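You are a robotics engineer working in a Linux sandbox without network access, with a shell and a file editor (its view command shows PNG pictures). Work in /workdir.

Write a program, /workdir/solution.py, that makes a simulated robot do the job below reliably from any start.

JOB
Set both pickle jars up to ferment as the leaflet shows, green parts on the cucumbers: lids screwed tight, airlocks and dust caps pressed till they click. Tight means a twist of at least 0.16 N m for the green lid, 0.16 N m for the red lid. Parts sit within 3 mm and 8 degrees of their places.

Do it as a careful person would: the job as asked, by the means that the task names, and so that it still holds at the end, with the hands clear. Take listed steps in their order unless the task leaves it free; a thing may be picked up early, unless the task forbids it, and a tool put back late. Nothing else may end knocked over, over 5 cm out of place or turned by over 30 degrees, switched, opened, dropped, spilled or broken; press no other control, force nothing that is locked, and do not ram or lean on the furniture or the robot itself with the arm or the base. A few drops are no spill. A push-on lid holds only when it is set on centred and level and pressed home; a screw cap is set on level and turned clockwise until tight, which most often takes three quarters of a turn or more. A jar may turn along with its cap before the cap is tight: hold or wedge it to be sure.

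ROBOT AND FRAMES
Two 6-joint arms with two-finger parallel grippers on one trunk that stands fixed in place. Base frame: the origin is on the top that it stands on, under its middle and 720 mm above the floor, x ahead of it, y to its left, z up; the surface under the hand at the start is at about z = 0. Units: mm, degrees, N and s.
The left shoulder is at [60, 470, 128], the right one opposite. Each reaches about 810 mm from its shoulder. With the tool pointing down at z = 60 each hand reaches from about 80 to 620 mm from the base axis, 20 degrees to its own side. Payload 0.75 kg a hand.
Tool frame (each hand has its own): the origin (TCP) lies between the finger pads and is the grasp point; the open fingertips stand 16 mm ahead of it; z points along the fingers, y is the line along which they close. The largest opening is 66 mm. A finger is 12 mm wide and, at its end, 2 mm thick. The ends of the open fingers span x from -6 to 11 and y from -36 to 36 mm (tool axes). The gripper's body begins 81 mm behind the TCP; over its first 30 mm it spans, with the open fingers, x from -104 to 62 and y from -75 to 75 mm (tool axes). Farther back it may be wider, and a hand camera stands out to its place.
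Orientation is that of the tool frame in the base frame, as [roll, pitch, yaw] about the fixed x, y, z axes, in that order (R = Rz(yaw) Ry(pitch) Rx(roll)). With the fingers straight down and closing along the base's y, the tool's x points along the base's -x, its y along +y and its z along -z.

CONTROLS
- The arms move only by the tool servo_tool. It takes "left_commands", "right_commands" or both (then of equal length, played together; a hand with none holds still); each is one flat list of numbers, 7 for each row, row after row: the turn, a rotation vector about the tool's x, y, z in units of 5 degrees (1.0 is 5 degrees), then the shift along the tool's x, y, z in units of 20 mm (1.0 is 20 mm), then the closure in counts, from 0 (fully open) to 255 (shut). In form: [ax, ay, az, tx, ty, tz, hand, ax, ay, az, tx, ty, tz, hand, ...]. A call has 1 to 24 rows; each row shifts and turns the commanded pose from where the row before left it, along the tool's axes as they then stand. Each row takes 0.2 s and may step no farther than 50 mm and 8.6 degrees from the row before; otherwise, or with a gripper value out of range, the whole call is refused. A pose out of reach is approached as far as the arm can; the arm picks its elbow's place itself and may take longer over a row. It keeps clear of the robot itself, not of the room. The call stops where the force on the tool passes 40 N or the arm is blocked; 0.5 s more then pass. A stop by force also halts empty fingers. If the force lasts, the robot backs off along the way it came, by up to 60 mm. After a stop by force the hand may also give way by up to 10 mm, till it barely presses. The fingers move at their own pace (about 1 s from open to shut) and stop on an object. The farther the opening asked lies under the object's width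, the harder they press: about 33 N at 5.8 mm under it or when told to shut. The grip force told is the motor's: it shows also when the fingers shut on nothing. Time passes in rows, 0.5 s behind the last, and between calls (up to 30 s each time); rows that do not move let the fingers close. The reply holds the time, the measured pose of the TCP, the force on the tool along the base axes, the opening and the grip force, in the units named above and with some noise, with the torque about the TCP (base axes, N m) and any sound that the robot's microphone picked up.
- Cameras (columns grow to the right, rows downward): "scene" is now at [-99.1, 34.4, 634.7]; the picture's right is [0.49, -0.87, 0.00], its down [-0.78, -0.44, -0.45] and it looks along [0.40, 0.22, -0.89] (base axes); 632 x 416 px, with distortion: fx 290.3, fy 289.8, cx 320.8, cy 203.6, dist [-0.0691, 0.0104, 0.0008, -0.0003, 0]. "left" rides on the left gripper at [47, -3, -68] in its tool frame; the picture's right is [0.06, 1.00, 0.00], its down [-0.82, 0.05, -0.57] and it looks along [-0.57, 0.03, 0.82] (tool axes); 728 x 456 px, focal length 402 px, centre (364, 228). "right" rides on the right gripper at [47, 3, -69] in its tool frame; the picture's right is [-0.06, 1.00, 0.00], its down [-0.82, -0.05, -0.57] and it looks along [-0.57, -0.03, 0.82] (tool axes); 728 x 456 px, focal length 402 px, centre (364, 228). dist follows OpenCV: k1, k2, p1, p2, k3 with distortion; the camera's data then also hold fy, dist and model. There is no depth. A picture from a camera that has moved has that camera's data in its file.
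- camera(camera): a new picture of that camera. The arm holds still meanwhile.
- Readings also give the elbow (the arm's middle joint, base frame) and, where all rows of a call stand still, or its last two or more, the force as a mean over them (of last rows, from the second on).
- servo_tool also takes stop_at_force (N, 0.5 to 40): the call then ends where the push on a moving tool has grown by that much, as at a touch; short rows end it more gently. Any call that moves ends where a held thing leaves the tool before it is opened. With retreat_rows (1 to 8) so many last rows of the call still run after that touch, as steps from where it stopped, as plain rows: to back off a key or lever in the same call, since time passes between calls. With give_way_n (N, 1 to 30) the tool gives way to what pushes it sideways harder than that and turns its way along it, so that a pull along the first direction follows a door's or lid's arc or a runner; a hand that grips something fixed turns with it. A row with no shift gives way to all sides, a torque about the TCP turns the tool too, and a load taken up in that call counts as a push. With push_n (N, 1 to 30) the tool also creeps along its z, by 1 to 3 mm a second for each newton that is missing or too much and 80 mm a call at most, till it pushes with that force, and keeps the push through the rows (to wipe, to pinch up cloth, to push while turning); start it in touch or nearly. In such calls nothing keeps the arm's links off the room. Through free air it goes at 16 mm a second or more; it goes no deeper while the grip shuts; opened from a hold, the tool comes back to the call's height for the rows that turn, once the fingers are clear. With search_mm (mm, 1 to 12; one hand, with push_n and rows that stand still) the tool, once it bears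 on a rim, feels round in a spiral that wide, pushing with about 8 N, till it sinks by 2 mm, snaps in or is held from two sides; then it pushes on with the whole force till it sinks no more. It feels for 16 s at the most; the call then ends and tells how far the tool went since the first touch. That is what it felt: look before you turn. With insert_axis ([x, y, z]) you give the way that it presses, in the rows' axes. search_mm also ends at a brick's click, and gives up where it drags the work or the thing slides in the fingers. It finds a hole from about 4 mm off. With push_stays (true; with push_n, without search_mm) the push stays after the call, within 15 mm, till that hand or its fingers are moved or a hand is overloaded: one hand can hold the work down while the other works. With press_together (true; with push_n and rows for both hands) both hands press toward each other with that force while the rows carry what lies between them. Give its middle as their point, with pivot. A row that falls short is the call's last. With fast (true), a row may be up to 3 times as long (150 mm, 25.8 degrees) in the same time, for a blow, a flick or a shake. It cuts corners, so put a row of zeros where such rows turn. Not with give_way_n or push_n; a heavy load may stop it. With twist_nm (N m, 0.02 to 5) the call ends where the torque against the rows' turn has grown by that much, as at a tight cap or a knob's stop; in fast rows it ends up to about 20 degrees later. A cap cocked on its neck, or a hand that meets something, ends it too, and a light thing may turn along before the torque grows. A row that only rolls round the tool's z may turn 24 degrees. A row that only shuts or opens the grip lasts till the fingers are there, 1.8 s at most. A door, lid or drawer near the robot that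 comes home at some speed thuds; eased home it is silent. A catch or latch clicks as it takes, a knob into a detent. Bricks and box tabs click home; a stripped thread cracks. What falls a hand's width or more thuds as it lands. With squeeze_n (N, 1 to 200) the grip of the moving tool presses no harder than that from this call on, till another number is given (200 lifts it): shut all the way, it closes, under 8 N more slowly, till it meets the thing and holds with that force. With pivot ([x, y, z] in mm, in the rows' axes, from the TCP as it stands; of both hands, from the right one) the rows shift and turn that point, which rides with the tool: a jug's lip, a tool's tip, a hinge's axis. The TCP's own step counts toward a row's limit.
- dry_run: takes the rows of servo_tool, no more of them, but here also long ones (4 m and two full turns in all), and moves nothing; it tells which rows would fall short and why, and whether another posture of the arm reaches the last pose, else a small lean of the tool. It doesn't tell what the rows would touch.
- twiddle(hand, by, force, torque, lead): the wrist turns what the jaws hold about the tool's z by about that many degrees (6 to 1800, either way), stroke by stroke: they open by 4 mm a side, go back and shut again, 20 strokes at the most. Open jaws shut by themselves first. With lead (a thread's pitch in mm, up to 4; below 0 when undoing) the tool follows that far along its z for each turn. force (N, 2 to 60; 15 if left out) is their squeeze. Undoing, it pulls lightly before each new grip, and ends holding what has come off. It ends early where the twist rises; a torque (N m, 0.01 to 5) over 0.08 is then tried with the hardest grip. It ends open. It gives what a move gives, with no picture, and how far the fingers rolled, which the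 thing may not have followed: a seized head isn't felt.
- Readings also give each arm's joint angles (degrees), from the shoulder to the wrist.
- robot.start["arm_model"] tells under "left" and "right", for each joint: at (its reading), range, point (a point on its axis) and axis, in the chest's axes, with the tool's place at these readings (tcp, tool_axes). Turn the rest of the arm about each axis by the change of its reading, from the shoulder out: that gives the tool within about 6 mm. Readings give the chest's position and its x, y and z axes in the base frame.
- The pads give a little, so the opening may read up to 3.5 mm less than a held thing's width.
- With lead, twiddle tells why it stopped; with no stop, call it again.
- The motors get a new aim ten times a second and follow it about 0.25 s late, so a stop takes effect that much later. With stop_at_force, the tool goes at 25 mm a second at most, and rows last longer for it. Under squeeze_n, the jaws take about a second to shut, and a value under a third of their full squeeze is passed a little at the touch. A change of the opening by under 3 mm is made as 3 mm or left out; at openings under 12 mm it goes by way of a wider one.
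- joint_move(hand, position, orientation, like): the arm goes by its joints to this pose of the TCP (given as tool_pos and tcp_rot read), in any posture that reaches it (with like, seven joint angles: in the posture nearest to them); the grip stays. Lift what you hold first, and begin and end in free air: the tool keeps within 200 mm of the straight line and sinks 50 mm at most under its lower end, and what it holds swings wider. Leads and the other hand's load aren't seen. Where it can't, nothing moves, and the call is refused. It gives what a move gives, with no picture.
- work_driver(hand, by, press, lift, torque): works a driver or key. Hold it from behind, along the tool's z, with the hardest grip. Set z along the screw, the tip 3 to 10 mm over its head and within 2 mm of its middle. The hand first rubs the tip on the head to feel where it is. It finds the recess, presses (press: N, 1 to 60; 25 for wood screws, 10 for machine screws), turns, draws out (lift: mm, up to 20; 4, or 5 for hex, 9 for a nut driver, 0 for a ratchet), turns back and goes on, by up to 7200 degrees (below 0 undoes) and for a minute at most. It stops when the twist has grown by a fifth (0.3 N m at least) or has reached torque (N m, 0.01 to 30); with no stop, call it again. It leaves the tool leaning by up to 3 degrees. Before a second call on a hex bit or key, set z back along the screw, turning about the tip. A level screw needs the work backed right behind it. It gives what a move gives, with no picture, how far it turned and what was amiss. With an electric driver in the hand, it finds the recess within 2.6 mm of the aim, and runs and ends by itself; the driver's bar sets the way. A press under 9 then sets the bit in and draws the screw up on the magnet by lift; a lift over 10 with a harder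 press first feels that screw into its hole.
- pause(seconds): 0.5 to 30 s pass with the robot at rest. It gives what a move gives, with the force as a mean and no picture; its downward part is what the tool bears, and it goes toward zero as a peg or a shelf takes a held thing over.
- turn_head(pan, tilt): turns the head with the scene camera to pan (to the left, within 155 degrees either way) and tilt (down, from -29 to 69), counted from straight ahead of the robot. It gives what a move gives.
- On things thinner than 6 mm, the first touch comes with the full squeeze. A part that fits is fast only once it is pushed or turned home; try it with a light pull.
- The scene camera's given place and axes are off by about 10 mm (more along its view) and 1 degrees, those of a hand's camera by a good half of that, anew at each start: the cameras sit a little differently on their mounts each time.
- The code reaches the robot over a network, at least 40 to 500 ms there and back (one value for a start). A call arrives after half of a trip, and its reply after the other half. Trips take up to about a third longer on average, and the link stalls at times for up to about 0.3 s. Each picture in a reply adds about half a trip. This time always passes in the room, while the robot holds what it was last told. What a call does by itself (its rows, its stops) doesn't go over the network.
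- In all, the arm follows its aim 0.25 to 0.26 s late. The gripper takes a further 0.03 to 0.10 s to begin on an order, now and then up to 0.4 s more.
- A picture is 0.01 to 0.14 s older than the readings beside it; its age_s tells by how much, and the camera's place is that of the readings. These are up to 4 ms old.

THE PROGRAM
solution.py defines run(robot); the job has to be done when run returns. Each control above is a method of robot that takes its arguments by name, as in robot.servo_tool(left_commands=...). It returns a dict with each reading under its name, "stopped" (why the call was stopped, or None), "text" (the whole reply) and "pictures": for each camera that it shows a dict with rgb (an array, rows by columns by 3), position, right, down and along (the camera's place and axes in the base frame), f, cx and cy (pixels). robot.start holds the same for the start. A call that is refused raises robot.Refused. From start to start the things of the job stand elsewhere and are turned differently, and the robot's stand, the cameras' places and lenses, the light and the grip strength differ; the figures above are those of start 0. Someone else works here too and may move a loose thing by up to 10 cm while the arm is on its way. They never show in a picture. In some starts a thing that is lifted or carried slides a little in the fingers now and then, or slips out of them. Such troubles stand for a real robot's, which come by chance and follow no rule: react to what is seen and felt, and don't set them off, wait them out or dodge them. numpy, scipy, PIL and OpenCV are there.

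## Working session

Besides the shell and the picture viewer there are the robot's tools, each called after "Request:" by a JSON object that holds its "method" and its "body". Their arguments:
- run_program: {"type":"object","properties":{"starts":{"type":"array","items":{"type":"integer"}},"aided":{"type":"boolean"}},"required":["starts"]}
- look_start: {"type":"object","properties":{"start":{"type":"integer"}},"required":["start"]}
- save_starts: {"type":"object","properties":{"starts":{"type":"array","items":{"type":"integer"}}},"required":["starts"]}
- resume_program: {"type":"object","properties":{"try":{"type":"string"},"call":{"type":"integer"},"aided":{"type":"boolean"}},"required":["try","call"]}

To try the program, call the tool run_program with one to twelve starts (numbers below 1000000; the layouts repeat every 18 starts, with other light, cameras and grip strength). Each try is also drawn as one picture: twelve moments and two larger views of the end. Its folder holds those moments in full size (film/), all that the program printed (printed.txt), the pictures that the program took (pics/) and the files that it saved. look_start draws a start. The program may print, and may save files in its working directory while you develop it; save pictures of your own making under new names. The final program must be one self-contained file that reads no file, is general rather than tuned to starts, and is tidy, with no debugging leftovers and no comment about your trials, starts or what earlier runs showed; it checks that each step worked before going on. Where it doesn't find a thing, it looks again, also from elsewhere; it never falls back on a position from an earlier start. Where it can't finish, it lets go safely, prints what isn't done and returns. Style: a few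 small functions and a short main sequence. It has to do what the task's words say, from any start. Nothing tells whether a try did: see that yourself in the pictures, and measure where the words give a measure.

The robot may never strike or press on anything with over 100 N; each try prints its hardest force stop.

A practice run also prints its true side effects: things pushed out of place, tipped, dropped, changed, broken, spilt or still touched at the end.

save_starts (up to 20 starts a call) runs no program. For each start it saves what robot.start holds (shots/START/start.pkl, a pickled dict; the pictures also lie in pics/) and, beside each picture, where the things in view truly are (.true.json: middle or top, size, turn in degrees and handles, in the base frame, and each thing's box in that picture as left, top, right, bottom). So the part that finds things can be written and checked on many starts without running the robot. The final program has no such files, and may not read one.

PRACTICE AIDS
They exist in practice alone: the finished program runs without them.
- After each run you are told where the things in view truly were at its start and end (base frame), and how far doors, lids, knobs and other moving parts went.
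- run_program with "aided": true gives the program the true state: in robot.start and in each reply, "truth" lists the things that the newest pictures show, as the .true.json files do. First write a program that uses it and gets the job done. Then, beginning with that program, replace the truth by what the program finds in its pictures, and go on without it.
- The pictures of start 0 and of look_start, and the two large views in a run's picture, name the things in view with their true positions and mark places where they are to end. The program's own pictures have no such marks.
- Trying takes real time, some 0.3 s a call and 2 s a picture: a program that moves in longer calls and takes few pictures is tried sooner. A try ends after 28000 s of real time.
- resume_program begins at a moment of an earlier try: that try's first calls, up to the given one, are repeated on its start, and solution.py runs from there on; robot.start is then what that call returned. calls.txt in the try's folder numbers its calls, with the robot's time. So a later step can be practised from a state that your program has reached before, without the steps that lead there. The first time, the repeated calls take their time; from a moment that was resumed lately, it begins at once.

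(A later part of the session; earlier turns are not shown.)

```bash
cd /workdir && sed -n 1,420p solution.py
```

```text
"""Sets both pickle jars up to ferment: jars into the stand, then weights, lids, airlocks, floats and dust caps.

The left arm does all the work. Its readings are some millimetres off, so it first calibrates its joints and its
camera on the stand. Things are found and measured by laying their known edges on those in the pictures. Each part is
looked at before it is gripped, in the fingers and on its place; after a mishap everything is looked for afresh.
"""
from collections import namedtuple
from contextlib import suppress

import cv2
import numpy as np
from numpy.linalg import inv, norm
from scipy.spatial.transform import Rotation

# ---------------------------------------------------------------- geometry (mm, degrees, 4 x 4 poses)

def frame(shift=(0, 0, 0), turn=(0, 0, 0)):
    pose = np.eye(4)
    pose[:3, :3] = cv2.Rodrigues(np.radians(np.array(turn, float)))[0]
    pose[:3, 3] = shift
    return pose


def nudge(x):
    return frame(x[:3], x[3:6])


def wrap(angle, period=360):
    return (angle + period / 2) % period - period / 2


def from_axes(origin, axes):
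    return frame(origin, Rotation.from_matrix(np.transpose(axes)).as_rotvec(degrees=True))


def turn_of(pose):
    return Rotation.from_matrix(pose[:3, :3]).as_rotvec(degrees=True)


def gap(goal, pose):
    """The shift and turn, along the base axes, that lead from pose to goal."""
    return np.r_[goal[:3, 3] - pose[:3, 3], turn_of(goal @ inv(pose))]


def carry(pose, points):
    return np.asarray(points) @ pose[:3, :3].T + pose[:3, 3]


def raised(pose, height):
    return frame((0, 0, height)) @ pose


def tilt_of(pose):
    """Degrees between a pose's z and straight up."""
    return np.degrees(np.arccos(np.clip(pose[2, 2], -1, 1)))


def heading_of(tool):
    return np.degrees(np.arctan2(-tool[0, 1], tool[1, 1]))


def pointing(at, heading, lean=0, roll=0):
    """The tool at a point, fingers down and leaning toward the heading that its camera looks along."""
    return frame(at, (0, 0, heading)) @ frame(turn=(0, 180 - lean, 0)) @ frame(turn=(roll, 0, 0))


# ---------------------------------------------------------------- shapes: an edge is a point, a tangent and a side

NEAR, FAR = 1, -1       # an edge that shows only on the side toward the eye, or away from it

def line(a, b, count):
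    along = np.subtract(b, a)
    points = a + np.linspace(0.05, 0.95, count)[:, None] * along
    return np.c_[points, np.tile(along / norm(along), (count, 1)), np.zeros(count)]


def rim(z, half, corner=None, count=60, side=0, y=0):
    """A level rectangle with round corners; without a corner radius, a circle."""
    half = np.broadcast_to(half, 2)
    corner = half[0] if corner is None else corner
    angle = np.radians(np.arange(0.5, 361))
    outward = np.c_[np.cos(angle), np.sin(angle)]
    path = np.sign(outward) * (half - corner) + corner * outward
    length = np.r_[0, np.cumsum(norm(np.diff(path, axis=0), axis=1))]
    at = (np.arange(count) + 0.5) * length[-1] / count
    x1, y1, x2, y2 = (np.interp(at + ahead, length, path[:, k]) for ahead in (0, 0.01) for k in (0, 1))
    step, flat = np.hypot(x2 - x1, y2 - y1), np.zeros(count)
    return np.c_[x1, y1 + y, flat + z, (x2 - x1) / step, (y2 - y1) / step, flat, flat + side]


BOARD_TOP, BOARD_HALF, STAND_TOP, STAND_HALF, POCKET_Y = 12, (110, 355), 30, (46, 100), 55
TIGHT = 0.16
# The parts in the leaflet's order: the width and height at which the fingertips take one; the base it goes onto;
# the heights on that base of the rim, of the part's seat, and of its home once screwed or pressed;
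# the height and radius of a face that shows its colour.
Spec = namedtuple("Spec", "width grip base entry seat home face")
PARTS = dict(jar=Spec(58, 69, "stand", 30, 10, 10, (81, 20)),
             weight=Spec(13, 13, "jar", 105.5, 80.5, 80.5, (11, 17)),
             lid=Spec(58, 3.5, "jar", 105.5, 97.5, 92, (17, 26)),
             airlock=Spec(33, 57, "lid", 23, 14.5, 13.5, (70, 3)),
             float=Spec(21, 22, "airlock", 78, 38, 38, (34, 8)),
             cap=Spec(40, 2.5, "airlock", 78, 71, 70, (11.4, 17)))
# Shares of red, green and blue in a face's colour, beyond those in the board's.
SHADES = {"green": (-0.12, 0.13, -0.01), "red": (0.13, -0.1, -0.03), "white": (-0.04, -0.01, 0.05),
          "green jar": (0, 0.07, -0.07), "red jar": (0.04, -0.09, 0.05)}
SEARCH_ORDER = ["jar", "cap", "lid", "weight", "airlock", "float"]
TIP = np.array([2.7, 0, 15.3])      # between the fingertips, in the tool's frame
LOW_PARTS = BOARD_TOP + 35          # the hand keeps above this height, wherever the small parts may be
ARM_FOOT, SOCKET = (80, 190), (13, BOARD_TOP + 11)      # radius and top; the airlocks stand in sockets at first
LEANS = (0, 10, -10, 17, -17, 25, -25, 33, 42)                  # of the hand against the axis of a part that stands
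FALLEN_LEANS = (-33, -45, -52, -60, -75, -90, 33, 52, 60, 75, 135, 140)    # ... and of one that lies or is upside down
EDGES = dict(
    board=np.r_[rim(0, BOARD_HALF, 0.1, 260)],
    stand=np.r_[rim(STAND_TOP, STAND_HALF, 0.1, 120), rim(0, STAND_HALF, 0.1, 60, NEAR),
                rim(STAND_TOP, 30.45, 0.1, y=POCKET_Y), rim(STAND_TOP, 30.45, 0.1, y=-POCKET_Y)],
    jar=np.r_[rim(105.5, 25.6), rim(105.5, 22.5), rim(80.5, 26.2, 10.4, 80), rim(63.8, 29.2, 13, 80, NEAR),
              rim(49.9, 29.2, 13, 80, NEAR)],
    weight=np.r_[rim(11, 18.5), rim(9.6, 20.05), rim(1, 20, side=NEAR), rim(23, 6.35, count=24)],
    lid=np.r_[rim(17, 29.2, count=90), rim(23.8, 10, count=40, side=FAR), rim(17, 9.9, count=40, side=NEAR),
              rim(0, 29.2, side=NEAR)],
    airlock=np.r_[rim(78, 17.1), rim(78, 14), rim(31.5, 17.15, side=NEAR), rim(27.5, 17.1, side=NEAR)],
    float=np.r_[rim(33.6, 10.9, side=FAR), rim(0.1, 10.9, count=40, side=NEAR)],
    cap=np.r_[rim(11.4, 20.3, count=80), rim(0.3, 20.4, side=NEAR)])
# Cylinders (radius, foot, top): those whose sides show as edges, and those that a part fills.
WALLS = dict(airlock=[(17.05, 32, 78)], float=[(10.9, 1, 33)])
BULK = dict(board=[], stand=[(56, 0, STAND_TOP, y) for y in (-65, 0, 65)], jar=[(35, 0, 89), (25.5, 89, 105.5)],
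            weight=[(20, 0, 11), (7, 11, 23)], lid=[(29.3, 0, 17), (10, 17, 23)], float=[(10.9, 0, 34)],
            airlock=[(4.5, 0, 28), (8.3, 11, 14), (17.1, 28, 78)], cap=[(20.4, 0, 11.4)])
# The tilts at which a part can come to rest.
TILTS = dict(jar=[0], weight=[0], lid=[0, 180], airlock=[0, 66, 90, 180], float=[0, 90, 180], cap=[0, 180])
SPOT = np.array([0, 0, 14])         # where a part that lies on its side shows its colour
MOUTHS = dict(lid=26.5, airlock=3, float=7.2, cap=17.3)     # radius of the opening in a part's underside
# One finger's outline as the hand camera sees it: tool x, distance from its pad's plane, tool z.
FINGER_EDGES = [((6.2, -0.06, 14.63), (-1.8, -0.12, 14.45), 12), ((-2.63, 0.16, 12), (-19.66, 4.95, -35), 30),
                ((8.35, 2.96, 13), (13.44, 13.74, -12), 30)]
FINGER_SHADOW = [(-23.3, 6, -45), (-1.8, 0, 14.5), (7.9, 0, 14.7), (8, 2.3, 14.7), (16.7, 21, -29), (18, 110, -29),
                 (-23.3, 110, -45)]


def finger_points(points, side, opening):
    return (np.array(points) + (0, opening / 2, 0)) * (1, side, 1)


def finger_edges(opening):
    return np.concatenate([line(*finger_points((a, b), side, opening), count)
                           for a, b, count in FINGER_EDGES for side in (-1, 1)])


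def blocked(points, eye, cylinder, margin):
    """Which of the points an upright cylinder at the origin hides from the eye."""
    radius, foot, top, y = (*cylinder, 0)[:4]
    ray, points = eye - points, points - (0, y, 0)
    ends = (np.array([[foot - margin], [top + margin]]) - points[:, 2]) / (ray[:, 2] + 1e-9)
    first, last = np.maximum(ends.min(0), 0), np.minimum(ends.max(0), 1)
    nearest = np.clip(-(points[:, :2] * ray[:, :2]).sum(1) / ((ray[:, :2] ** 2).sum(1) + 1e-9), first, last)
    return (first < last) & (norm(points[:, :2] + nearest[:, None] * ray[:, :2], axis=1) < radius + margin)


class Thing:
    def __init__(self, kind, colour=""):
        self.kind, self.colour, self.name, self.pose = kind, colour, f"{colour} {kind}".strip(), None

    @property
    def top(self):
        return max((size[2] for size in BULK[self.kind]), default=0)

    @property
    def radius(self):
        return max(size[0] for size in BULK[self.kind])

    @property
    def middle(self):
        return carry(self.pose, (0, 0, self.top / 2))

    def rest(self, tilt):
        """Its pose on the ground at this tilt, with its spot over the origin."""
        pose = frame(turn=(0, tilt, 0)) @ frame(-SPOT)
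        return raised(pose, -min(carry(pose, (radius, 0, z))[2] for radius, *ends in BULK[self.kind] for z in ends))

    def moved(self, changes, pose):
        """A pose of it after changes about its middle, along the base axes."""
        middle = frame(carry(pose, (0, 0, self.top / 2)))
        return middle @ changes @ inv(middle) @ pose

    def nearby(self, half, step, z=0, turn=0):
        """Poses on a grid around its own."""
        changes = grid(span(half, step), span(half, step), span(z, 1.5), span(turn, max(turn / 2, 1)))
        return self.moved(np.array([frame(shift, (0, 0, angle)) for *shift, angle in changes]), self.pose)

    def propped(self):
        """Poses that it may have with one edge on something else."""
        changes = grid(span(24, 8), span(24, 8), span(4, 2), span(4, 2), range(0, 12, 3))
        return self.moved(np.array([frame(shift, (x, y, 0)) for x, y, *shift in changes]), self.pose)

    def columns(self):
        """Upright cylinders that it stays within: x, y, radius, top."""
        slant = norm(self.pose[:2, 2])
        return [(x, y, radius, z + slant * radius)
                for radius, foot, top, side in ((*size, 0)[:4] for size in BULK[self.kind])
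                for x, y, z in carry(self.pose, [(0, side, foot), (0, side, top)])]

    def edges(self, eye, others=(), pose=None):
        """Its edges that can be seen from the eye, in its own frame."""
        pose = self.pose if pose is None else pose
        own_eye = carry(inv(pose), eye)
        edges, walls = EDGES[self.kind], WALLS.get(self.kind, ())
        solids = BULK[self.kind][1:] if self.kind in ("weight", "lid") else ()
        if own_eye[2] < self.top and self.kind in MOUTHS:
            walls = solids = BULK[self.kind]
            rims = [(0, MOUTHS[self.kind])] + [(z, radius) for radius, *ends in solids for z in ends]
            edges = np.concatenate([rim(z, radius, count=int(2.5 * radius)) for z, radius in rims])
        facing = np.cross(own_eye - edges[:, :3], edges[:, 3:6])[:, 2]
        edges = edges[(edges[:, 6] == 0) | (edges[:, 6] * (facing - 0.05 * abs(own_eye[2])) > 0)]
        for radius, foot, top in walls:
            for side in (-1, 1) if norm(own_eye[:2]) > 1.3 * radius else ():
                angle = np.arctan2(own_eye[1], own_eye[0]) + side * np.arccos(radius / norm(own_eye[:2]))
                x, y = radius * np.cos(angle), radius * np.sin(angle)
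                edges = np.r_[edges, line((x, y, foot), (x, y, top), int(min(16, (top - foot) / 2)))]
        for cylinder in solids:
            edges = edges[~blocked(edges[:, :3], own_eye, cylinder, -0.4)]
        for other in others:
            for cylinder in BULK[other.kind] if other not in (self, None) else ():
                points = carry(inv(other.pose) @ pose, edges[:, :3])
                edges = edges[~blocked(points, carry(inv(other.pose), eye), cylinder, 1)]
        return edges


# ---------------------------------------------------------------- pictures

class Picture:
    def __init__(self, data):
        self.rgb = data["rgb"]
        self.image = cv2.GaussianBlur(self.rgb.astype(np.float32), (0, 0), 0.8)
        self.pose = from_axes(data["position"], [data["right"], data["down"], data["along"]])
        self.focal = np.array([data["f"], data.get("fy", data["f"])])
        self.centre = np.array([data["cx"], data["cy"]]) - 0.5
        self.radial = data.get("dist", (0, 0))[:2]
        self.free = np.zeros(self.rgb.shape[:2], np.uint8)
        self.free[2:-2, 2:-2] = 1

    def pixels(self, points):
        """Where points, given in the camera's frame, show."""
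        flat = np.clip(points[..., :2] / np.maximum(points[..., 2:], 1), -1.8, 1.8)
        square = (flat ** 2).sum(-1, keepdims=True)
        return self.centre + self.focal * flat * (1 + square * (self.radial[0] + square * self.radial[1]))

    def sample(self, image, pixels):
        maps = pixels.astype(np.float32).reshape(len(pixels), -1, 2)
        values = cv2.remap(image, maps, None, cv2.INTER_LINEAR)
        return values.reshape(pixels.shape[:-1] + image.shape[2:])

    def mask_fingers(self, mount, opening):
        for side in (-1, 1):
            points = carry(inv(mount), finger_points(FINGER_SHADOW, side, opening))
            corners = (self.centre + self.focal * points[:, :2] / points[:, 2:]).astype(np.int32)
            cv2.fillPoly(self.free, [corners], 0)
            cv2.polylines(self.free, [corners], True, 0, 9)

    def project(self, edges, view):
        """Pixels and picture normals of edges; view is their frame in the camera's."""
        at = self.pixels(carry(view, edges[:, :3]))
        along = self.pixels(carry(view, edges[:, :3] + 0.1 * edges[:, 3:6])) - at
        return at, along[:, ::-1] * (1, -1) / (norm(along, axis=1, keepdims=True) + 1e-9)

    def snap(self, edges, view, reach):
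        """The picture's edges within reach (pixels) of these: their pixels, normals and weights."""
        at, normal = self.project(edges, view)
        steps = np.arange(-reach - 1, reach + 1.1, 0.5)
        spots = at[:, None] + steps[:, None] * normal[:, None]
        along = 1.5 * normal[:, None, ::-1] * (1, -1)
        colour = sum(self.sample(self.image, spots + k * along) for k in (-1, 0, 1)) / 3
        slope = norm(colour[:, 2:] - colour[:, :-2], axis=2)
        before, here, after, steps = slope[:, :-2], slope[:, 1:-1], slope[:, 2:], steps[2:-2]
        merit = ((here > before) & (here >= after)) * np.minimum(here, 25) * np.exp(-1.4 * (steps / reach) ** 2)
        merit *= self.sample(self.free, spots[:, 2:-2])
        best = np.arange(len(at)), merit.argmax(1)
        shift = steps[best[1]] + 0.25 * (before - after)[best] / np.minimum((before - 2 * here + after)[best], -1e-6)
        weight = np.clip((here[best] - 2.5) / 7, 0, 1) * (merit[best] > 0) * self.sample(self.free, at)
        return at + shift[:, None] * normal, normal, weight

    def support(self, edges, views, slack):
        """For each view, how well the picture shows an edge within slack (pixels) of each of these, 0 to 1."""
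        if not len(edges):
            return np.zeros((len(views), 0))
        smooth = cv2.GaussianBlur(self.image, (0, 0), 0.5 * slack)
        points = np.einsum("vij,nj->vni", views[:, :3], np.c_[edges[:, :3], np.ones(len(edges))])
        at = self.pixels(points)
        along = self.pixels(points + 0.1 * np.einsum("vij,nj->vni", views[:, :3, :3], edges[:, 3:6])) - at
        along *= slack / (norm(along, axis=2, keepdims=True) + 1e-9)
        across, along = (norm(self.sample(smooth, at + d) - self.sample(smooth, at - d), axis=2)
                         for d in (along[..., ::-1] * (1, -1), along))
        free = self.sample(cv2.erode(self.free, np.ones((2 * int(slack) + 3,) * 2)), at)
        return np.maximum(across - along, 0) / (across + 15) * free


def fit(sights, views_of, spread, reaches=(6, 4, 3, 2, 2), start=0):
    """Finds the numbers x, zero but for their spread, at which views_of(x) lays the edges of each
    (picture, edges) sight on the picture's own. Gives them and, for each sight, the share of edges that match."""
    spread = np.array(spread, float)
    x = np.zeros(len(spread)) + start
    used = [k for k, (_, edges) in enumerate(sights) if len(edges)]

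    def misses(numbers):
        views = views_of(numbers)
        return np.concatenate([((sights[k][0].pixels(carry(views[k], sights[k][1][:, :3])) - at) * normal).sum(1)
                               for k, (at, normal, _) in zip(used, snaps)])

    for reach in reaches if used else ():
        views = views_of(x)
        snaps = [sights[k][0].snap(sights[k][1], views[k], reach) for k in used]
        miss, step = misses(x), np.zeros(len(x))
        slopes = np.stack([(misses(x + 1e-3 * unit) - miss) / 1e-3 for unit in np.eye(len(x))], 1)
        for _ in range(5):
            weight = np.concatenate([snap[2] for snap in snaps]) / (1 + (4 * (miss + slopes @ step) / reach) ** 2) ** 2
            step = -np.linalg.solve(slopes.T @ (slopes * weight[:, None]) + np.diag(spread ** -2),
                                    slopes.T @ (weight * miss) + x / spread ** 2)
        x = x + step
    return x, [matched(picture, edges, view) for (picture, edges), view in zip(sights, views_of(x))]


def matched(picture, edges, view):
    if not len(edges):
        return 0
    at = picture.project(edges, view)[0]
    found, _, weight = picture.snap(edges, view, 2)
    return ((weight > 0.05) & (norm(found - at, axis=1) < 1)).sum() / max(picture.sample(picture.free, at).sum(), 25)


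def mouth_shows(part, pictures):
    """How well the opening in a part's underside shows in the pictures that face it, -0.5 to 0.5; 0 if none does."""
    views = [(picture, inv(picture.pose) @ part.pose) for picture in pictures]
    shares = [matched(picture, rim(0, MOUTHS[part.kind]), view) for picture, view in views
              if view[:3, 2] @ view[:3, 3] > 0.25 * norm(view[:3, 3]) and part.kind in MOUTHS]
    return max(shares, default=0.5) - 0.5


def best_of(pairs):
    """Of pairs of a rating and a thing, the one rated highest."""
    return max(pairs, key=lambda pair: pair[0])


def grid(*axes):
    return np.stack(np.meshgrid(*axes, indexing="ij"), -1).reshape(-1, len(axes))


def span(half, step):
    return np.arange(-half, half + step / 2, step)


class Plan:
    """Pictures laid flat on level planes above a grid of places, to search all of these at once."""

    def __init__(self, pictures, places):
        self.pictures, self.places, self.layers = pictures, places, {}
        self.step = norm(places[1, 0, :2] - places[0, 0, :2])

    def layer(self, z):
        """At this height over each place: how the edges run (two numbers), and the shares of red, green and blue."""
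        if z not in self.layers:
            total = 0
            for picture in self.pictures:
                points = carry(inv(picture.pose), self.places + (0, 0, z))
                pixels = picture.pixels(points)
                blur = 0.4 * self.step * picture.focal[0] / np.median(norm(points, axis=2))
                colour = picture.sample(cv2.GaussianBlur(picture.image, (0, 0), blur), pixels)
                free = cv2.erode(picture.sample(picture.free, pixels), np.ones((3, 3)))
                dx, dy = np.gradient(colour, axis=(0, 1))
                power = (dx * dx + dy * dy).sum(2) + 25
                total = total + free[..., None] * np.dstack([
                    (dy * dy - dx * dx).sum(2) / power, -2 * (dx * dy).sum(2) / power,
                    (colour + 5) / (colour + 5).sum(2, keepdims=True), np.ones_like(power)])
            self.layers[z] = (total[..., :5] / (total[..., 5:] + [0.5, 0.5, 1e-6, 1e-6, 1e-6])).astype(np.float32)
        return self.layers[z]

    def outline(self, edges, pose):
        """For each place, how well the pictures show these edges of a thing that has this pose there."""
        points, tangents = carry(pose, edges[:, :3]), edges[:, 3:6] @ pose[:2, :3].T
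        cells, levels = np.round(points[:, :2] / self.step).astype(int), 2 * np.round(points[:, 2] / 2)
        half, waves, score = abs(cells).max(0), (tangents @ (1, 1j)) ** 2 / (tangents ** 2).sum(), 0
        for z in set(levels):
            for k, wave in enumerate((waves.real, waves.imag)):
                kernel = np.zeros(2 * half + 1, np.float32)
                np.add.at(kernel, tuple((cells + half).T), wave * (levels == z))
                score = score + cv2.filter2D(self.layer(z)[..., k], -1, kernel, borderType=cv2.BORDER_CONSTANT)
        return score

    def best(self, thing, turns, weight=1, rest=np.eye(4)):
        """The likeliest pose of a thing that rests like this, and its score."""
        edges = thing.edges((0, 0, 2000), pose=rest)
        scores = np.array([self.outline(edges, frame(turn=(0, 0, turn)) @ rest) * weight for turn in turns])
        k, i, j = np.unravel_index(scores.argmax(), scores.shape)
        return frame(self.places[i, j], (0, 0, turns[k])) @ rest, scores.max()

    def likeness(self, z, radius, ground, shade):
        """For each place, how well a disc at this height differs from the ground's colour by the shade, 0 to 1."""
        size = 2 * int(radius / self.step) + 1
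        disc = cv2.getStructuringElement(cv2.MORPH_ELLIPSE, (size, size))
        shares = cv2.filter2D(self.layer(z)[..., 2:], -1, disc / disc.sum())
        seen = shares / (shares.sum(2, keepdims=True) + 1e-6) - ground
        return np.maximum(2 * seen @ shade / ((seen ** 2).sum(2) + norm(shade) ** 2), 0)


def patch(centre, half, step):
    x, y = span(half[0], step), span(half[1], step)
    return (centre + grid(x, y, [0])).reshape(len(x), len(y), 3)


# ---------------------------------------------------------------- the arm

class Failed(Exception):
    """A step that did not work."""


class Arm:
    """The left arm. Poses are true ones: the readings, corrected by what its camera has found out."""
    JOINTS = [0, 1, 3, 4, 5, 6]
    STIFFNESS = np.array([6, 6, 4.5, 2.2, 2.2, 1])              # N m for a degree of lag
    FRICTION = np.array([0.17, 0.45, 0.42, 0.18, 0.2, 0.25])    # degrees of lag at which a joint slips
    REACH = 596                                                 # from the shoulder to the wrist
```

```bash
cd /workdir && sed -n 420,850p solution.py
```

```text
    def __init__(self, robot):
        self.robot = robot
        model, chest = robot.start["arm_model"]["left"], np.array(robot.start["chest position"])
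        self.home, self.limits, points, axes = (np.array(model[key])[self.JOINTS]
                                                for key in ("at", "range", "point", "axis"))
        self.limits[4, 0] = 15                                  # keeps the wrist bent, and always the same way
        self.points, self.axes = points + chest, axes / norm(axes, axis=1, keepdims=True)
        self.home_tool = from_axes(model["tcp"] + chest, model["tool_axes"])
        self.shoulder, self.wrist = self.points[1], carry(inv(self.home_tool), self.points[4])
        self.offsets, self.closure, self.sounds = np.zeros(6), 0, ""
        self.read(robot.start)
        self.mount = self.read_mount = inv(self.chain(self.angles)[0]) @ Picture(robot.start["pictures"]["left"]).pose
        self.anchor()

    def chain(self, angles):
        """The tool's pose at these joint angles, and its change for a degree of each."""
        pose, points, axes = np.eye(4), [], []
        for point, axis, angle in zip(self.points, self.axes, angles - self.home):
            points.append(carry(pose, point))
            axes.append(pose[:3, :3] @ axis)
            pose = pose @ frame(point, axis * angle) @ frame(-point)
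        pose = pose @ self.home_tool
        return pose, np.c_[np.radians(np.cross(axes, pose[:3, 3] - points)), axes].T

    def solve(self, pose, angles):
        """Joint angles near the given ones that bring the tool to the pose."""
        for _ in range(60):
            now, slopes = self.chain(angles)
            step = np.linalg.lstsq(slopes, gap(pose, now), rcond=None)[0]
            angles = angles + step / max(1, abs(step).max() / 20)
            if abs(step).max() < 1e-3:
                return np.r_[angles[:5], wrap(angles[5])]
        raise Failed("a pose is out of reach")

    def read(self, reply):
        turn = Rotation.from_euler("xyz", reply["left_tcp_rot"], degrees=True).as_rotvec(degrees=True)
        self.angles = self.solve(frame(reply["left_tool_pos"], turn), np.array(reply["left_joint angles"])[self.JOINTS])
        self.opening, self.twist = reply["left_width"], reply["left_ft_torque"][2]
        self.push = reply.get("left_mean force", reply["left_ft_force"])[2]
        self.sounds += reply.get("heard", "")

    def anchor(self):
        """Makes the commanded pose a known one; for free air."""
        self.aim = self.angles + self.sag(self.angles)
        pose = self.chain(self.aim)[0]
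        try:
            self.read(self.robot.joint_move(
                hand="left", position=pose[:3, 3].tolist(), like=np.insert(self.aim, 2, 0).tolist(),
                orientation=Rotation.from_matrix(pose[:3, :3]).as_euler("xyz", degrees=True).tolist()))
        except self.robot.Refused:
            self.aim = self.angles

    @property
    def pose(self):
        return self.chain(self.angles + self.offsets)[0]

    @property
    def holds(self):
        return self.closure == 255 and self.opening > 3

    @property
    def clicked(self):
        return "snap" in self.sounds or "click" in self.sounds

    def angles_for(self, pose):
        return self.solve(pose, self.angles + self.offsets) - self.offsets

    def sag(self, angles):
        """Degrees by which each joint trails its aim under the arm's own weight."""
        reach = norm((carry(self.chain(angles)[0], self.wrist) - self.shoulder)[:2])
        return np.array([0, 0.6 - 0.0036 * reach, -0.5, 0, 0, 0])

    def bearing(self, point):
        x, y = point[:2] - self.shoulder[:2]
        return np.degrees(np.arctan2(y, x))

    def headroom(self, pose):
        """How far the tool could rise from this pose; below zero where it is out of reach."""
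        x, y, z = carry(pose, self.wrist) - self.shoulder
        room = self.REACH ** 2 - x * x - y * y
        return np.sqrt(room) - z if room > 0 else -self.REACH

    def reaches(self, pose):
        middles, halves = self.limits.mean(1), np.ptp(self.limits, axis=1) / 2
        return self.headroom(pose) > 0 and (abs(self.angles_for(pose) - middles) < halves - 6).all()

    def meets_itself(self, pose):
        """Whether the arm would meet the robot's body on its way down to this pose."""
        above = raised(pose, min(100, self.headroom(pose)))
        rows = self.rows([self.angles_for(above), self.angles_for(pose)], np.inf, np.inf)
        return "row 2: the arm would meet" in self.robot.dry_run(left_commands=np.ravel(rows).tolist())["text"]

    def rows(self, aims, pace, turn_pace=8.3):
        """Rows that take the commanded pose through those of these joint angles, on straight lines."""
        rows, poses = [], [self.chain(aim)[0] for aim in [self.aim, *aims]]
        for start, end in zip(poses, poses[1:]):
            turn, shift = turn_of(inv(start) @ end), end[:3, 3] - start[:3, 3]
            count = int(max(norm(shift) / pace, norm(turn) / turn_pace)) + 1
            for k in range(count):
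                step = shift @ (start @ frame(turn=turn * k / count))[:3, :3] / count
                rows.append([*turn / count / 5, *step / 20, self.closure])
        return rows

    def send(self, aims, pace=30, rest=0):
        """Moves through these aims, as far as the joints go, at pace mm a row, then stands still for so many rows."""
        aims = [np.clip(aim, *(self.limits + (3, -3)).T) for aim in aims]
        rows = self.rows(aims, pace) + [[0] * 6 + [self.closure]] * rest
        self.aim = [self.aim, *aims][-1]
        for first in range(0, len(rows), 24):
            reply = self.robot.servo_tool(left_commands=np.ravel(rows[first:first + 24]).tolist())
            self.read(reply)
            if reply["stopped"] or "out of reach" in reply["text"]:
                self.anchor()
                raise Failed(reply["stopped"] or "a pose is out of reach")

    def move(self, goal, pace=30, rest=0, force=0):
        """Moves straight to a goal nearby, aiming past it by what friction and weight hold each joint back,
        and by what it takes to push straight down with that force."""
        wanted = self.angles_for(goal)
        way = np.sign(wanted - self.angles) * (abs(wanted - self.angles) > 0.05)
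        lag = np.clip(self.aim - self.angles - self.sag(self.angles), -self.FRICTION - 0.2, self.FRICTION + 0.2)
        lag = np.where(way, way * (0.5 * np.maximum(way * lag, 0.6 * self.FRICTION) + 0.45 * self.FRICTION), lag)
        if force:
            torques = -force * np.degrees(self.chain(wanted)[1][2]) / 1000
            lag = torques / self.STIFFNESS + np.clip(torques, -self.FRICTION, self.FRICTION)
        self.send([wanted + self.sag(wanted) + lag], pace, rest)

    def settle(self, goal, within, tip=(0, 0, 0)):
        """Moves until the tip, a point in the tool's frame, is at its place and stays there."""
        steady = False
        for tries in range(12):
            miss = gap(goal @ frame(tip), self.pose @ frame(tip))
            there = max(norm(miss[:2]), abs(miss[2]) / 2, norm(miss[3:]) - 0.4) < within * (1 + tries / 10)
            if there and steady:
                break
            if there:
                self.send([], rest=1)
            else:
                self.move(goal, 10)
            steady = there

    def path(self, goal):
        """Joint angles and poses on the way to the goal by which the joints turn evenly."""
        start, end = self.angles + self.offsets, self.angles_for(goal) + self.offsets
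        steps = np.linspace(start, end, int((abs(end - start) / [4, 4, 4, 7, 7, 7]).max()) + 2)
        return [(angles, self.chain(angles)[0]) for angles in steps]

    def travel(self, goal, level, pace=40):
        """Goes up to the level, as far as the arm reaches, across, and down to the goal."""
        aims = []
        for angles, pose in self.path(goal):
            angles = self.solve(raised(pose, min(max(level - pose[2, 3], 0), self.headroom(pose))), angles)
            aims.append(angles - self.offsets + self.sag(angles))
        self.send(aims, pace)
        self.move(goal, pace)

    def grip(self, opening):
        self.closure = round(255 * (1 - min(opening, 66) / 66))
        self.send([], rest=2)

    def picture(self):
        reply = self.robot.camera(camera="left")
        self.sounds += reply.get("heard", "")
        picture = Picture(reply["pictures"]["left"])
        self.angles = picture.angles = self.solve(picture.pose @ inv(self.read_mount), self.angles)
        picture.pose = self.pose @ self.mount
        picture.mask_fingers(self.mount, self.opening)
        return picture


# ---------------------------------------------------------------- looking

# Views of the stand that tell the joints' offsets apart: heading from the arm's bearing, lean, roll, camera height.
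CALIBRATION_VIEWS = [(30, 0, 0, 320), (-50, 10, 8, 290), (-50, -12, -8, 260), (40, 15, -8, 250), (100, -10, 8, 280)]
# How far the calibration may move five joints, the camera's mount, the stand and the board, their height; each view.
CALIBRATION_SPREAD = [1, 1, 3, 3, 3] + [1, 1, 1, 0.5, 0.5, 0.5] + [20, 20, 3] * 2 + [0.5]
VIEW_SPREAD = [0.4, 0.4, 0.4, 0.07, 0.07, 0.07]
# Rounds of views of the board (place along it, heading from the arm's bearing), and the stances to try (height, lean).
SURVEY_VIEWS = [[(-240, -10), (-240, 40), (0, 50), (240, 15), (240, 80)],
                [(120, -60), (0, 0), (-120, 45), (-320, 20), (320, -40), (120, 100)]]
SURVEY_STANCES = [(420, -10), (420, 5), (350, -10), (350, 5), (320, 15), (300, 25), (350, -25)]
CLOSE_STANCES = [(170, 25), (220, 25), (200, 10), (270, 25), (260, 0), (260, -20), (330, 0)]
WORK_AREA = (330, 100, BOARD_TOP), (300, 600)       # middle and half size of the table within the left arm's reach
HEAD_TURNS = [(25, 50), (5, 55), (45, 45), (25, 60)]
MATCH = 0.5                         # the share of a thing's edges that has to show
LIKELY, SURE = 0.19, 0.4            # ratings of a part's outline and colour together
FLAT = (2, 2, 0.3, 0.01, 0.01, 2)   # how far a fit may move a thing that stands on the board
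LEVEL = (2, 2, 0.01, 0.01, 0.01, 2)
FREE = (2, 2, 2, 1, 1, 1)
HAND_BODY = np.r_[grid(np.linspace(-104, 62, 9), span(75, 25), [-81]), grid([66], span(24, 24), [-54]),
                  grid(span(45, 45), span(45, 45), [-130, -180, -230])]


class Bench:
    """What is known of the things, and the ways to find out more."""

    def __init__(self, robot):
        self.robot, self.arm = robot, Arm(robot)
        self.mishaps = Failed, robot.Refused, cv2.error, ValueError     # the last two: a fit with nothing to go by
        self.board, self.stand = Thing("board"), Thing("stand")
        self.parts = [Thing(kind, colour) for kind in PARTS for colour in ("green", "red")]
        self.placed, self.held, self.in_hand, self.taken_at = [], None, None, None
        self.fixtures, self.wood = [(*self.arm.shoulder[:2], *ARM_FOOT)], None

    def viewpoint(self, point, height, heading, lean=0, roll=0):
        """The tool's pose at which its camera, that high above the point, sees it just over the fingers."""
        camera = pointing((0, 0, 0), heading, lean, roll) @ self.arm.mount
        ray = camera[:3, :3] @ (0, -0.3, 1)
        return frame(point + ray * height / ray[2] - camera[:3, 3]) @ camera @ inv(self.arm.mount)

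    def find_stand(self, scene):
        """Finds the stand and the board under it in a picture of the scene camera."""
        middle, half = WORK_AREA
        for thing, half, step, turn in ((self.stand, half, 3, 4), (self.board, (450, 600), 5, 1.5)):
            thing.pose = Plan([scene], patch(middle, half, step)).best(thing, span(90, turn))[0]
            middle = thing.pose[:3, 3]
            match = self.measure(thing, [scene], thing.nearby(10, 2, turn=2), (3, 3, 0.01, 0.01, 0.01, 2))
            if match < 0.4:
                raise Failed(f"the {thing.name} is not to be seen")

    def calibrate(self):
        """Finds the joints' offsets and the camera's mount from pictures of the stand, the board and the fingers."""
        arm, fixed, sights = self.arm, [self.stand, self.board], []
        guesses, pictures, x = [thing.pose for thing in fixed], [], np.zeros(18)

        def views_of(x):
            arm.offsets, arm.mount = np.r_[0, x[:5]], mount @ nudge(x[5:11])
            for thing, guess, (dx, dy, turn) in zip(fixed, guesses, x[11:17].reshape(2, 3)):
                thing.pose = guess @ frame((dx, dy, x[17]), (0, 0, turn))
            for picture, slack in zip(pictures, x[18:].reshape(-1, 6)):
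                picture.pose = arm.chain(picture.angles + arm.offsets)[0] @ arm.mount @ nudge(slack)
            return [inv(arm.mount)] + [inv(picture.pose) @ thing.pose for picture in pictures for thing in fixed]

        for heading, lean, roll, height in CALIBRATION_VIEWS:
            middle = carry(self.stand.pose, (0, 0, STAND_TOP))
            arm.travel(self.viewpoint(middle, height, arm.bearing(middle) + heading, lean, roll), 0)
            if not pictures:
                sights.append(self.find_fingers())
                mount = arm.mount
            pictures.append(arm.picture())
            new = [(pictures[-1], thing.edges(pictures[-1].pose[:3, 3], fixed)) for thing in fixed]
            x = np.r_[x, self.register(new, fixed, 8 if len(pictures) < 3 else 3)]
            sights += new
            x, matches = fit(sights, views_of, CALIBRATION_SPREAD + VIEW_SPREAD * len(pictures), (5, 8, 5, 3, 2), x)
        if np.median(matches) < 0.5 or abs(x[18:]).max() > 1.5:
            raise Failed("the hand's camera could not be calibrated")
        return pictures

    def register(self, sights, things, wide):
        """The shift and turn of a picture's camera at which the things' edges fall on the picture's."""
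        picture = sights[0][0]
        changes = grid(span(wide, 0.5), span(wide, 0.5), span(6, 1.5), span(10, 10))
        trials = np.array([frame((0, 0, z), turn) for *turn, z in changes])
        views = [inv(picture.pose) @ thing.pose for thing in things]
        score = sum(picture.support(edges[::4], inv(trials) @ view, 3).sum(1)
                    for view, (_, edges) in zip(views, sights))
        best = trials[score.argmax()]
        x, _ = fit(sights, lambda x: [inv(best @ nudge(x)) @ view for view in views], [10] * 3 + [3] * 3, (8, 6, 4, 3))
        return gap(best @ nudge(x), np.eye(4))

    def find_fingers(self):
        """Finds where the camera sits on the hand."""
        arm, picture, edges = self.arm, self.arm.picture(), finger_edges(self.arm.opening)
        picture.free[2:-2, 2:-2] = 1
        trials = np.array([inv(arm.mount @ frame(shift)) for shift in grid(span(18, 1), span(18, 1), span(18, 3))])
        view = trials[picture.support(edges, trials, 5).mean(1).argmax()]
        x, match = fit([(picture, edges)], lambda x: [nudge(x) @ view], [4] * 3 + [1] * 3, (12, 8, 5, 3, 2))
        arm.mount = inv(nudge(x) @ view)
        return picture, edges

    def measure(self, thing, pictures, trials, spread, tries=1):
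        """Corrects a thing's pose: the best of the trial poses, then a fit. Gives the share of its edges that match."""
        def sights(pose):
            return [(picture, thing.edges(picture.pose[:3, 3], [self.held], pose)) for picture in pictures]

        def refined(pose):
            x, matches = fit(sights(pose), lambda x: [inv(picture.pose) @ thing.moved(nudge(x), pose)
                                                      for picture in pictures], spread)
            return max(matches), thing.moved(nudge(x), pose)

        score = sum(picture.support(edges, inv(picture.pose) @ trials, 2).sum(1)
                    for picture, edges in sights(thing.pose))
        match, thing.pose = best_of(map(refined, trials[np.argsort(-score)[:tries]]))
        return match

    def look(self, point, heading, stances):
        """A picture of the point from the first of the stances that the arm can take, in a list, or none."""
        for height, lean in stances:
            pose = self.viewpoint(point, height, self.arm.bearing(point) + heading, lean)
            if self.arm.reaches(pose) and self.clearance(raised(pose, -0.15 * height)) > 0:
                self.go(pose)
                return [self.arm.picture()]
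        return []

    def survey(self, pictures=()):
        """Finds the stand and all loose parts; where one is missing, looks again from other sides."""
        pictures = list(pictures)
        for views in SURVEY_VIEWS:
            for along, heading in views:
                pictures += self.look(carry(self.board.pose, (0, along, 0)), heading, SURVEY_STANCES)
            if self.find_parts(pictures):
                return

    def ground(self, points):
        """The height of the board or the table under these points."""
        on_board = (abs(carry(inv(self.board.pose), points)[..., :2]) < BOARD_HALF).all(-1)
        return self.board.pose[2, 3] - BOARD_TOP * ~on_board

    def plan(self, pictures, centre, half, step):
        places = patch(centre, half, step)
        places[..., 2] = self.ground(places)
        return Plan(pictures, places)

    def find_parts(self, pictures):
        """Finds the stand and the loose parts in these pictures. Tells whether all are there."""
        size = np.ptp(carry(self.board.pose, EDGES["board"][:, :3]), axis=0)[:2]
        plan, old = self.plan(pictures, self.board.pose[:3, 3], size / 2 + 110, 2), self.stand.pose
        if self.measure(self.stand, pictures, self.stand.nearby(4, 2, turn=2), FLAT) < MATCH:
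            self.stand.pose = plan.best(self.stand, turn_of(old)[2] + span(45, 3))[0]
            self.measure(self.stand, pictures, self.stand.nearby(4, 2, turn=2), FLAT)
        for part in self.placed:
            part.pose = self.stand.pose @ inv(old) @ part.pose
        on_board = plan.places[..., 2] > self.board.pose[2, 3] - 1
        self.wood = np.median(plan.layer(0)[on_board][:, 2:], axis=0)
        free = (abs(carry(inv(self.stand.pose), plan.places)[..., :2]) > np.add(STAND_HALF, 8)).any(2)
        free = free * np.where(on_board, 1, 0.6)
        loose = [part for kind in SEARCH_ORDER for part in self.parts if part.kind == kind and part not in self.placed]
        for part in loose:
            rating, pose = self.locate(part, plan, free, [0])
            if rating < SURE and part.kind in MOUTHS:
                rating, pose = self.locate(part, plan, free, TILTS[part.kind])
            part.pose = pose if rating > LIKELY else None
            for x, y, radius, _ in part.columns() if part.pose is not None else ():
                free *= norm(plan.places[..., :2] - (x, y), axis=2) > radius + 6
        for first, second in zip(loose, loose[1:]):
            if first.kind == second.kind in ("weight", "float"):
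                first.pose, second.pose = sorted((first.pose, second.pose), key=lambda pose: (
                    -np.inf if pose is None else -carry(inv(self.stand.pose), pose[:3, 3])[1]))
        return all(part.pose is not None for part in loose)

    def locate(self, part, plan, weight, tilts, close=False):
        """How well the plan shows the part at the likeliest of these tilts, and its pose there."""
        shade = SHADES.get(part.name, SHADES[part.colour if part.kind in ("lid", "airlock", "cap") else "white"])
        found = []
        for tilt in tilts:
            rest, lying = part.rest(tilt), tilt % 180 > 0
            face = (round(carry(rest, SPOT)[2]) + 2, 4) if lying else PARTS[part.kind].face
            likeness = plan.likeness(*face, self.wood, shade)
            turns = range(0, 360, 10) if lying else span(45, 6) if part.kind == "jar" else [0]
            pose, score = plan.best(part, turns, likeness * weight, rest)
            for turn in (0, 180) if lying else (0,):
                part.pose = part.moved(frame(turn=(0, 0, turn)), pose)
                match = self.measure(part, plan.pictures, part.nearby(2, 1, turn=4 * lying), FLAT)
                if close and match < 0.75:
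                    flat = match, part.pose
                    propped = self.measure(part, plan.pictures, part.propped(), FREE, 5) - 0.15, part.pose
                    match, part.pose = best_of((flat, propped))
                found.append((score * match * (match > MATCH) * (1 + mouth_shows(part, plan.pictures)), part.pose))
        return best_of(found)

    def examine(self, part):
        """Looks closely, from several sides, which way up a part is."""
        middle, before = part.middle, part.pose
        pictures = sum((self.look(middle, heading, CLOSE_STANCES) for heading in (-75, 0, 75)), [])
        if pictures:
            rating, pose = self.locate(part, self.plan(pictures, middle, (90, 90), 1), 1, TILTS[part.kind], close=True)
            part.pose = pose if rating > LIKELY else before

    def read_labels(self, pictures):
        """Turns the stand's frame so that the pocket with the green label lies along its y."""
        greener = 0
        for picture in pictures:
            view = inv(picture.pose) @ self.stand.pose
            side = np.sign(inv(view)[0, 3]) * STAND_HALF[0]
            labels = [grid([side], span(20, 2) + y, span(6, 2) + STAND_TOP / 2) for y in (POCKET_Y, -POCKET_Y)]
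            pixels = picture.pixels(carry(view, labels))
            if abs(inv(view)[0, 3]) > 2 * abs(side) and picture.sample(picture.free, pixels).all():
                red, green, _ = picture.sample(picture.image, pixels).mean(1).T
                greener += (green - red) @ (1, -1)
        if abs(greener) < 20:
            raise Failed("the stand's labels are not to be seen")
        if greener < 0:
            self.stand.pose = self.stand.pose @ frame(turn=(0, 0, 180))

    def finger_tips(self):
        """Points on the outer corners of the fingers, in the tool's frame."""
        up = np.array([0, 12, 25, 45, 70])
        return np.concatenate([np.c_[x, side * (self.arm.opening / 2 + 2.2 + 0.43 * up), TIP[2] - up]
                               for x in (-2 - 0.36 * up, 8 + 0.22 * up) for side in (-1, 1)])

    def hand_points(self):
        """Points on the underside of the hand and on what it holds, in the tool's frame."""
        held = [carry(self.in_hand, rim(z, radius, count=12)[:, :3])
                for radius, *ends in (BULK[self.held.kind] if self.held else ()) for z in ends]
        return np.concatenate([self.finger_tips(), HAND_BODY] + held)

    def obstacles(self, but=()):
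        """Upright cylinders in the hand's way: x, y, radius, top."""
        things = [thing for thing in [self.stand] + self.parts if thing not in (self.held, *but)]
        return np.array(self.fixtures + [column for thing in things if thing.pose is not None
                                         for column in thing.columns()])

    def clearance(self, pose, but=()):
        """The room around the hand at this pose; none if it is too near the ground."""
        hand = carry(pose, np.r_[self.finger_tips(), HAND_BODY])
        if (hand[:, 2] - self.ground(hand) < 0.04 * norm(hand - carry(pose, TIP), axis=1) - 1.2).any():
            return 0
        points, (x, y, radius, top) = carry(pose, self.hand_points())[..., None], self.obstacles(but).T
        return np.maximum(np.hypot(points[:, 0] - x, points[:, 1] - y) - radius, points[:, 2] - top).min()

    def choose(self, options, rise, but=()):
        """Of (cost, pose) options, a cheap pose that leaves room around the hand and can be left upward."""
        arm = self.arm
        rated = [(cost - 3 * min(room, 10), k) for k, (cost, pose) in enumerate(options)
                 if (room := self.clearance(pose, but)) > 0]
        for pose in (options[k][1] for _, k in sorted(rated)):
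            if arm.reaches(raised(pose, rise)) and arm.reaches(pose) and not arm.meets_itself(pose):
                return pose
        raise Failed("the hand finds no way to get there")

    def go(self, goal):
        """Takes the hand to the goal, over whatever stands near its way."""
        level, points, (x, y, radius, top) = 0, self.hand_points(), self.obstacles().T
        for _, pose in self.arm.path(goal):
            at = carry(pose, points)[..., None]
            ground = np.where(np.hypot(at[:, 0] - x, at[:, 1] - y) < radius + 25, top, 0).clip(LOW_PARTS)
            level = max(level, pose[2, 3] + (ground + 12 - at[:, 2]).max())
        self.arm.travel(goal, level, 15 if self.held else 40)

    def see_held(self):
```

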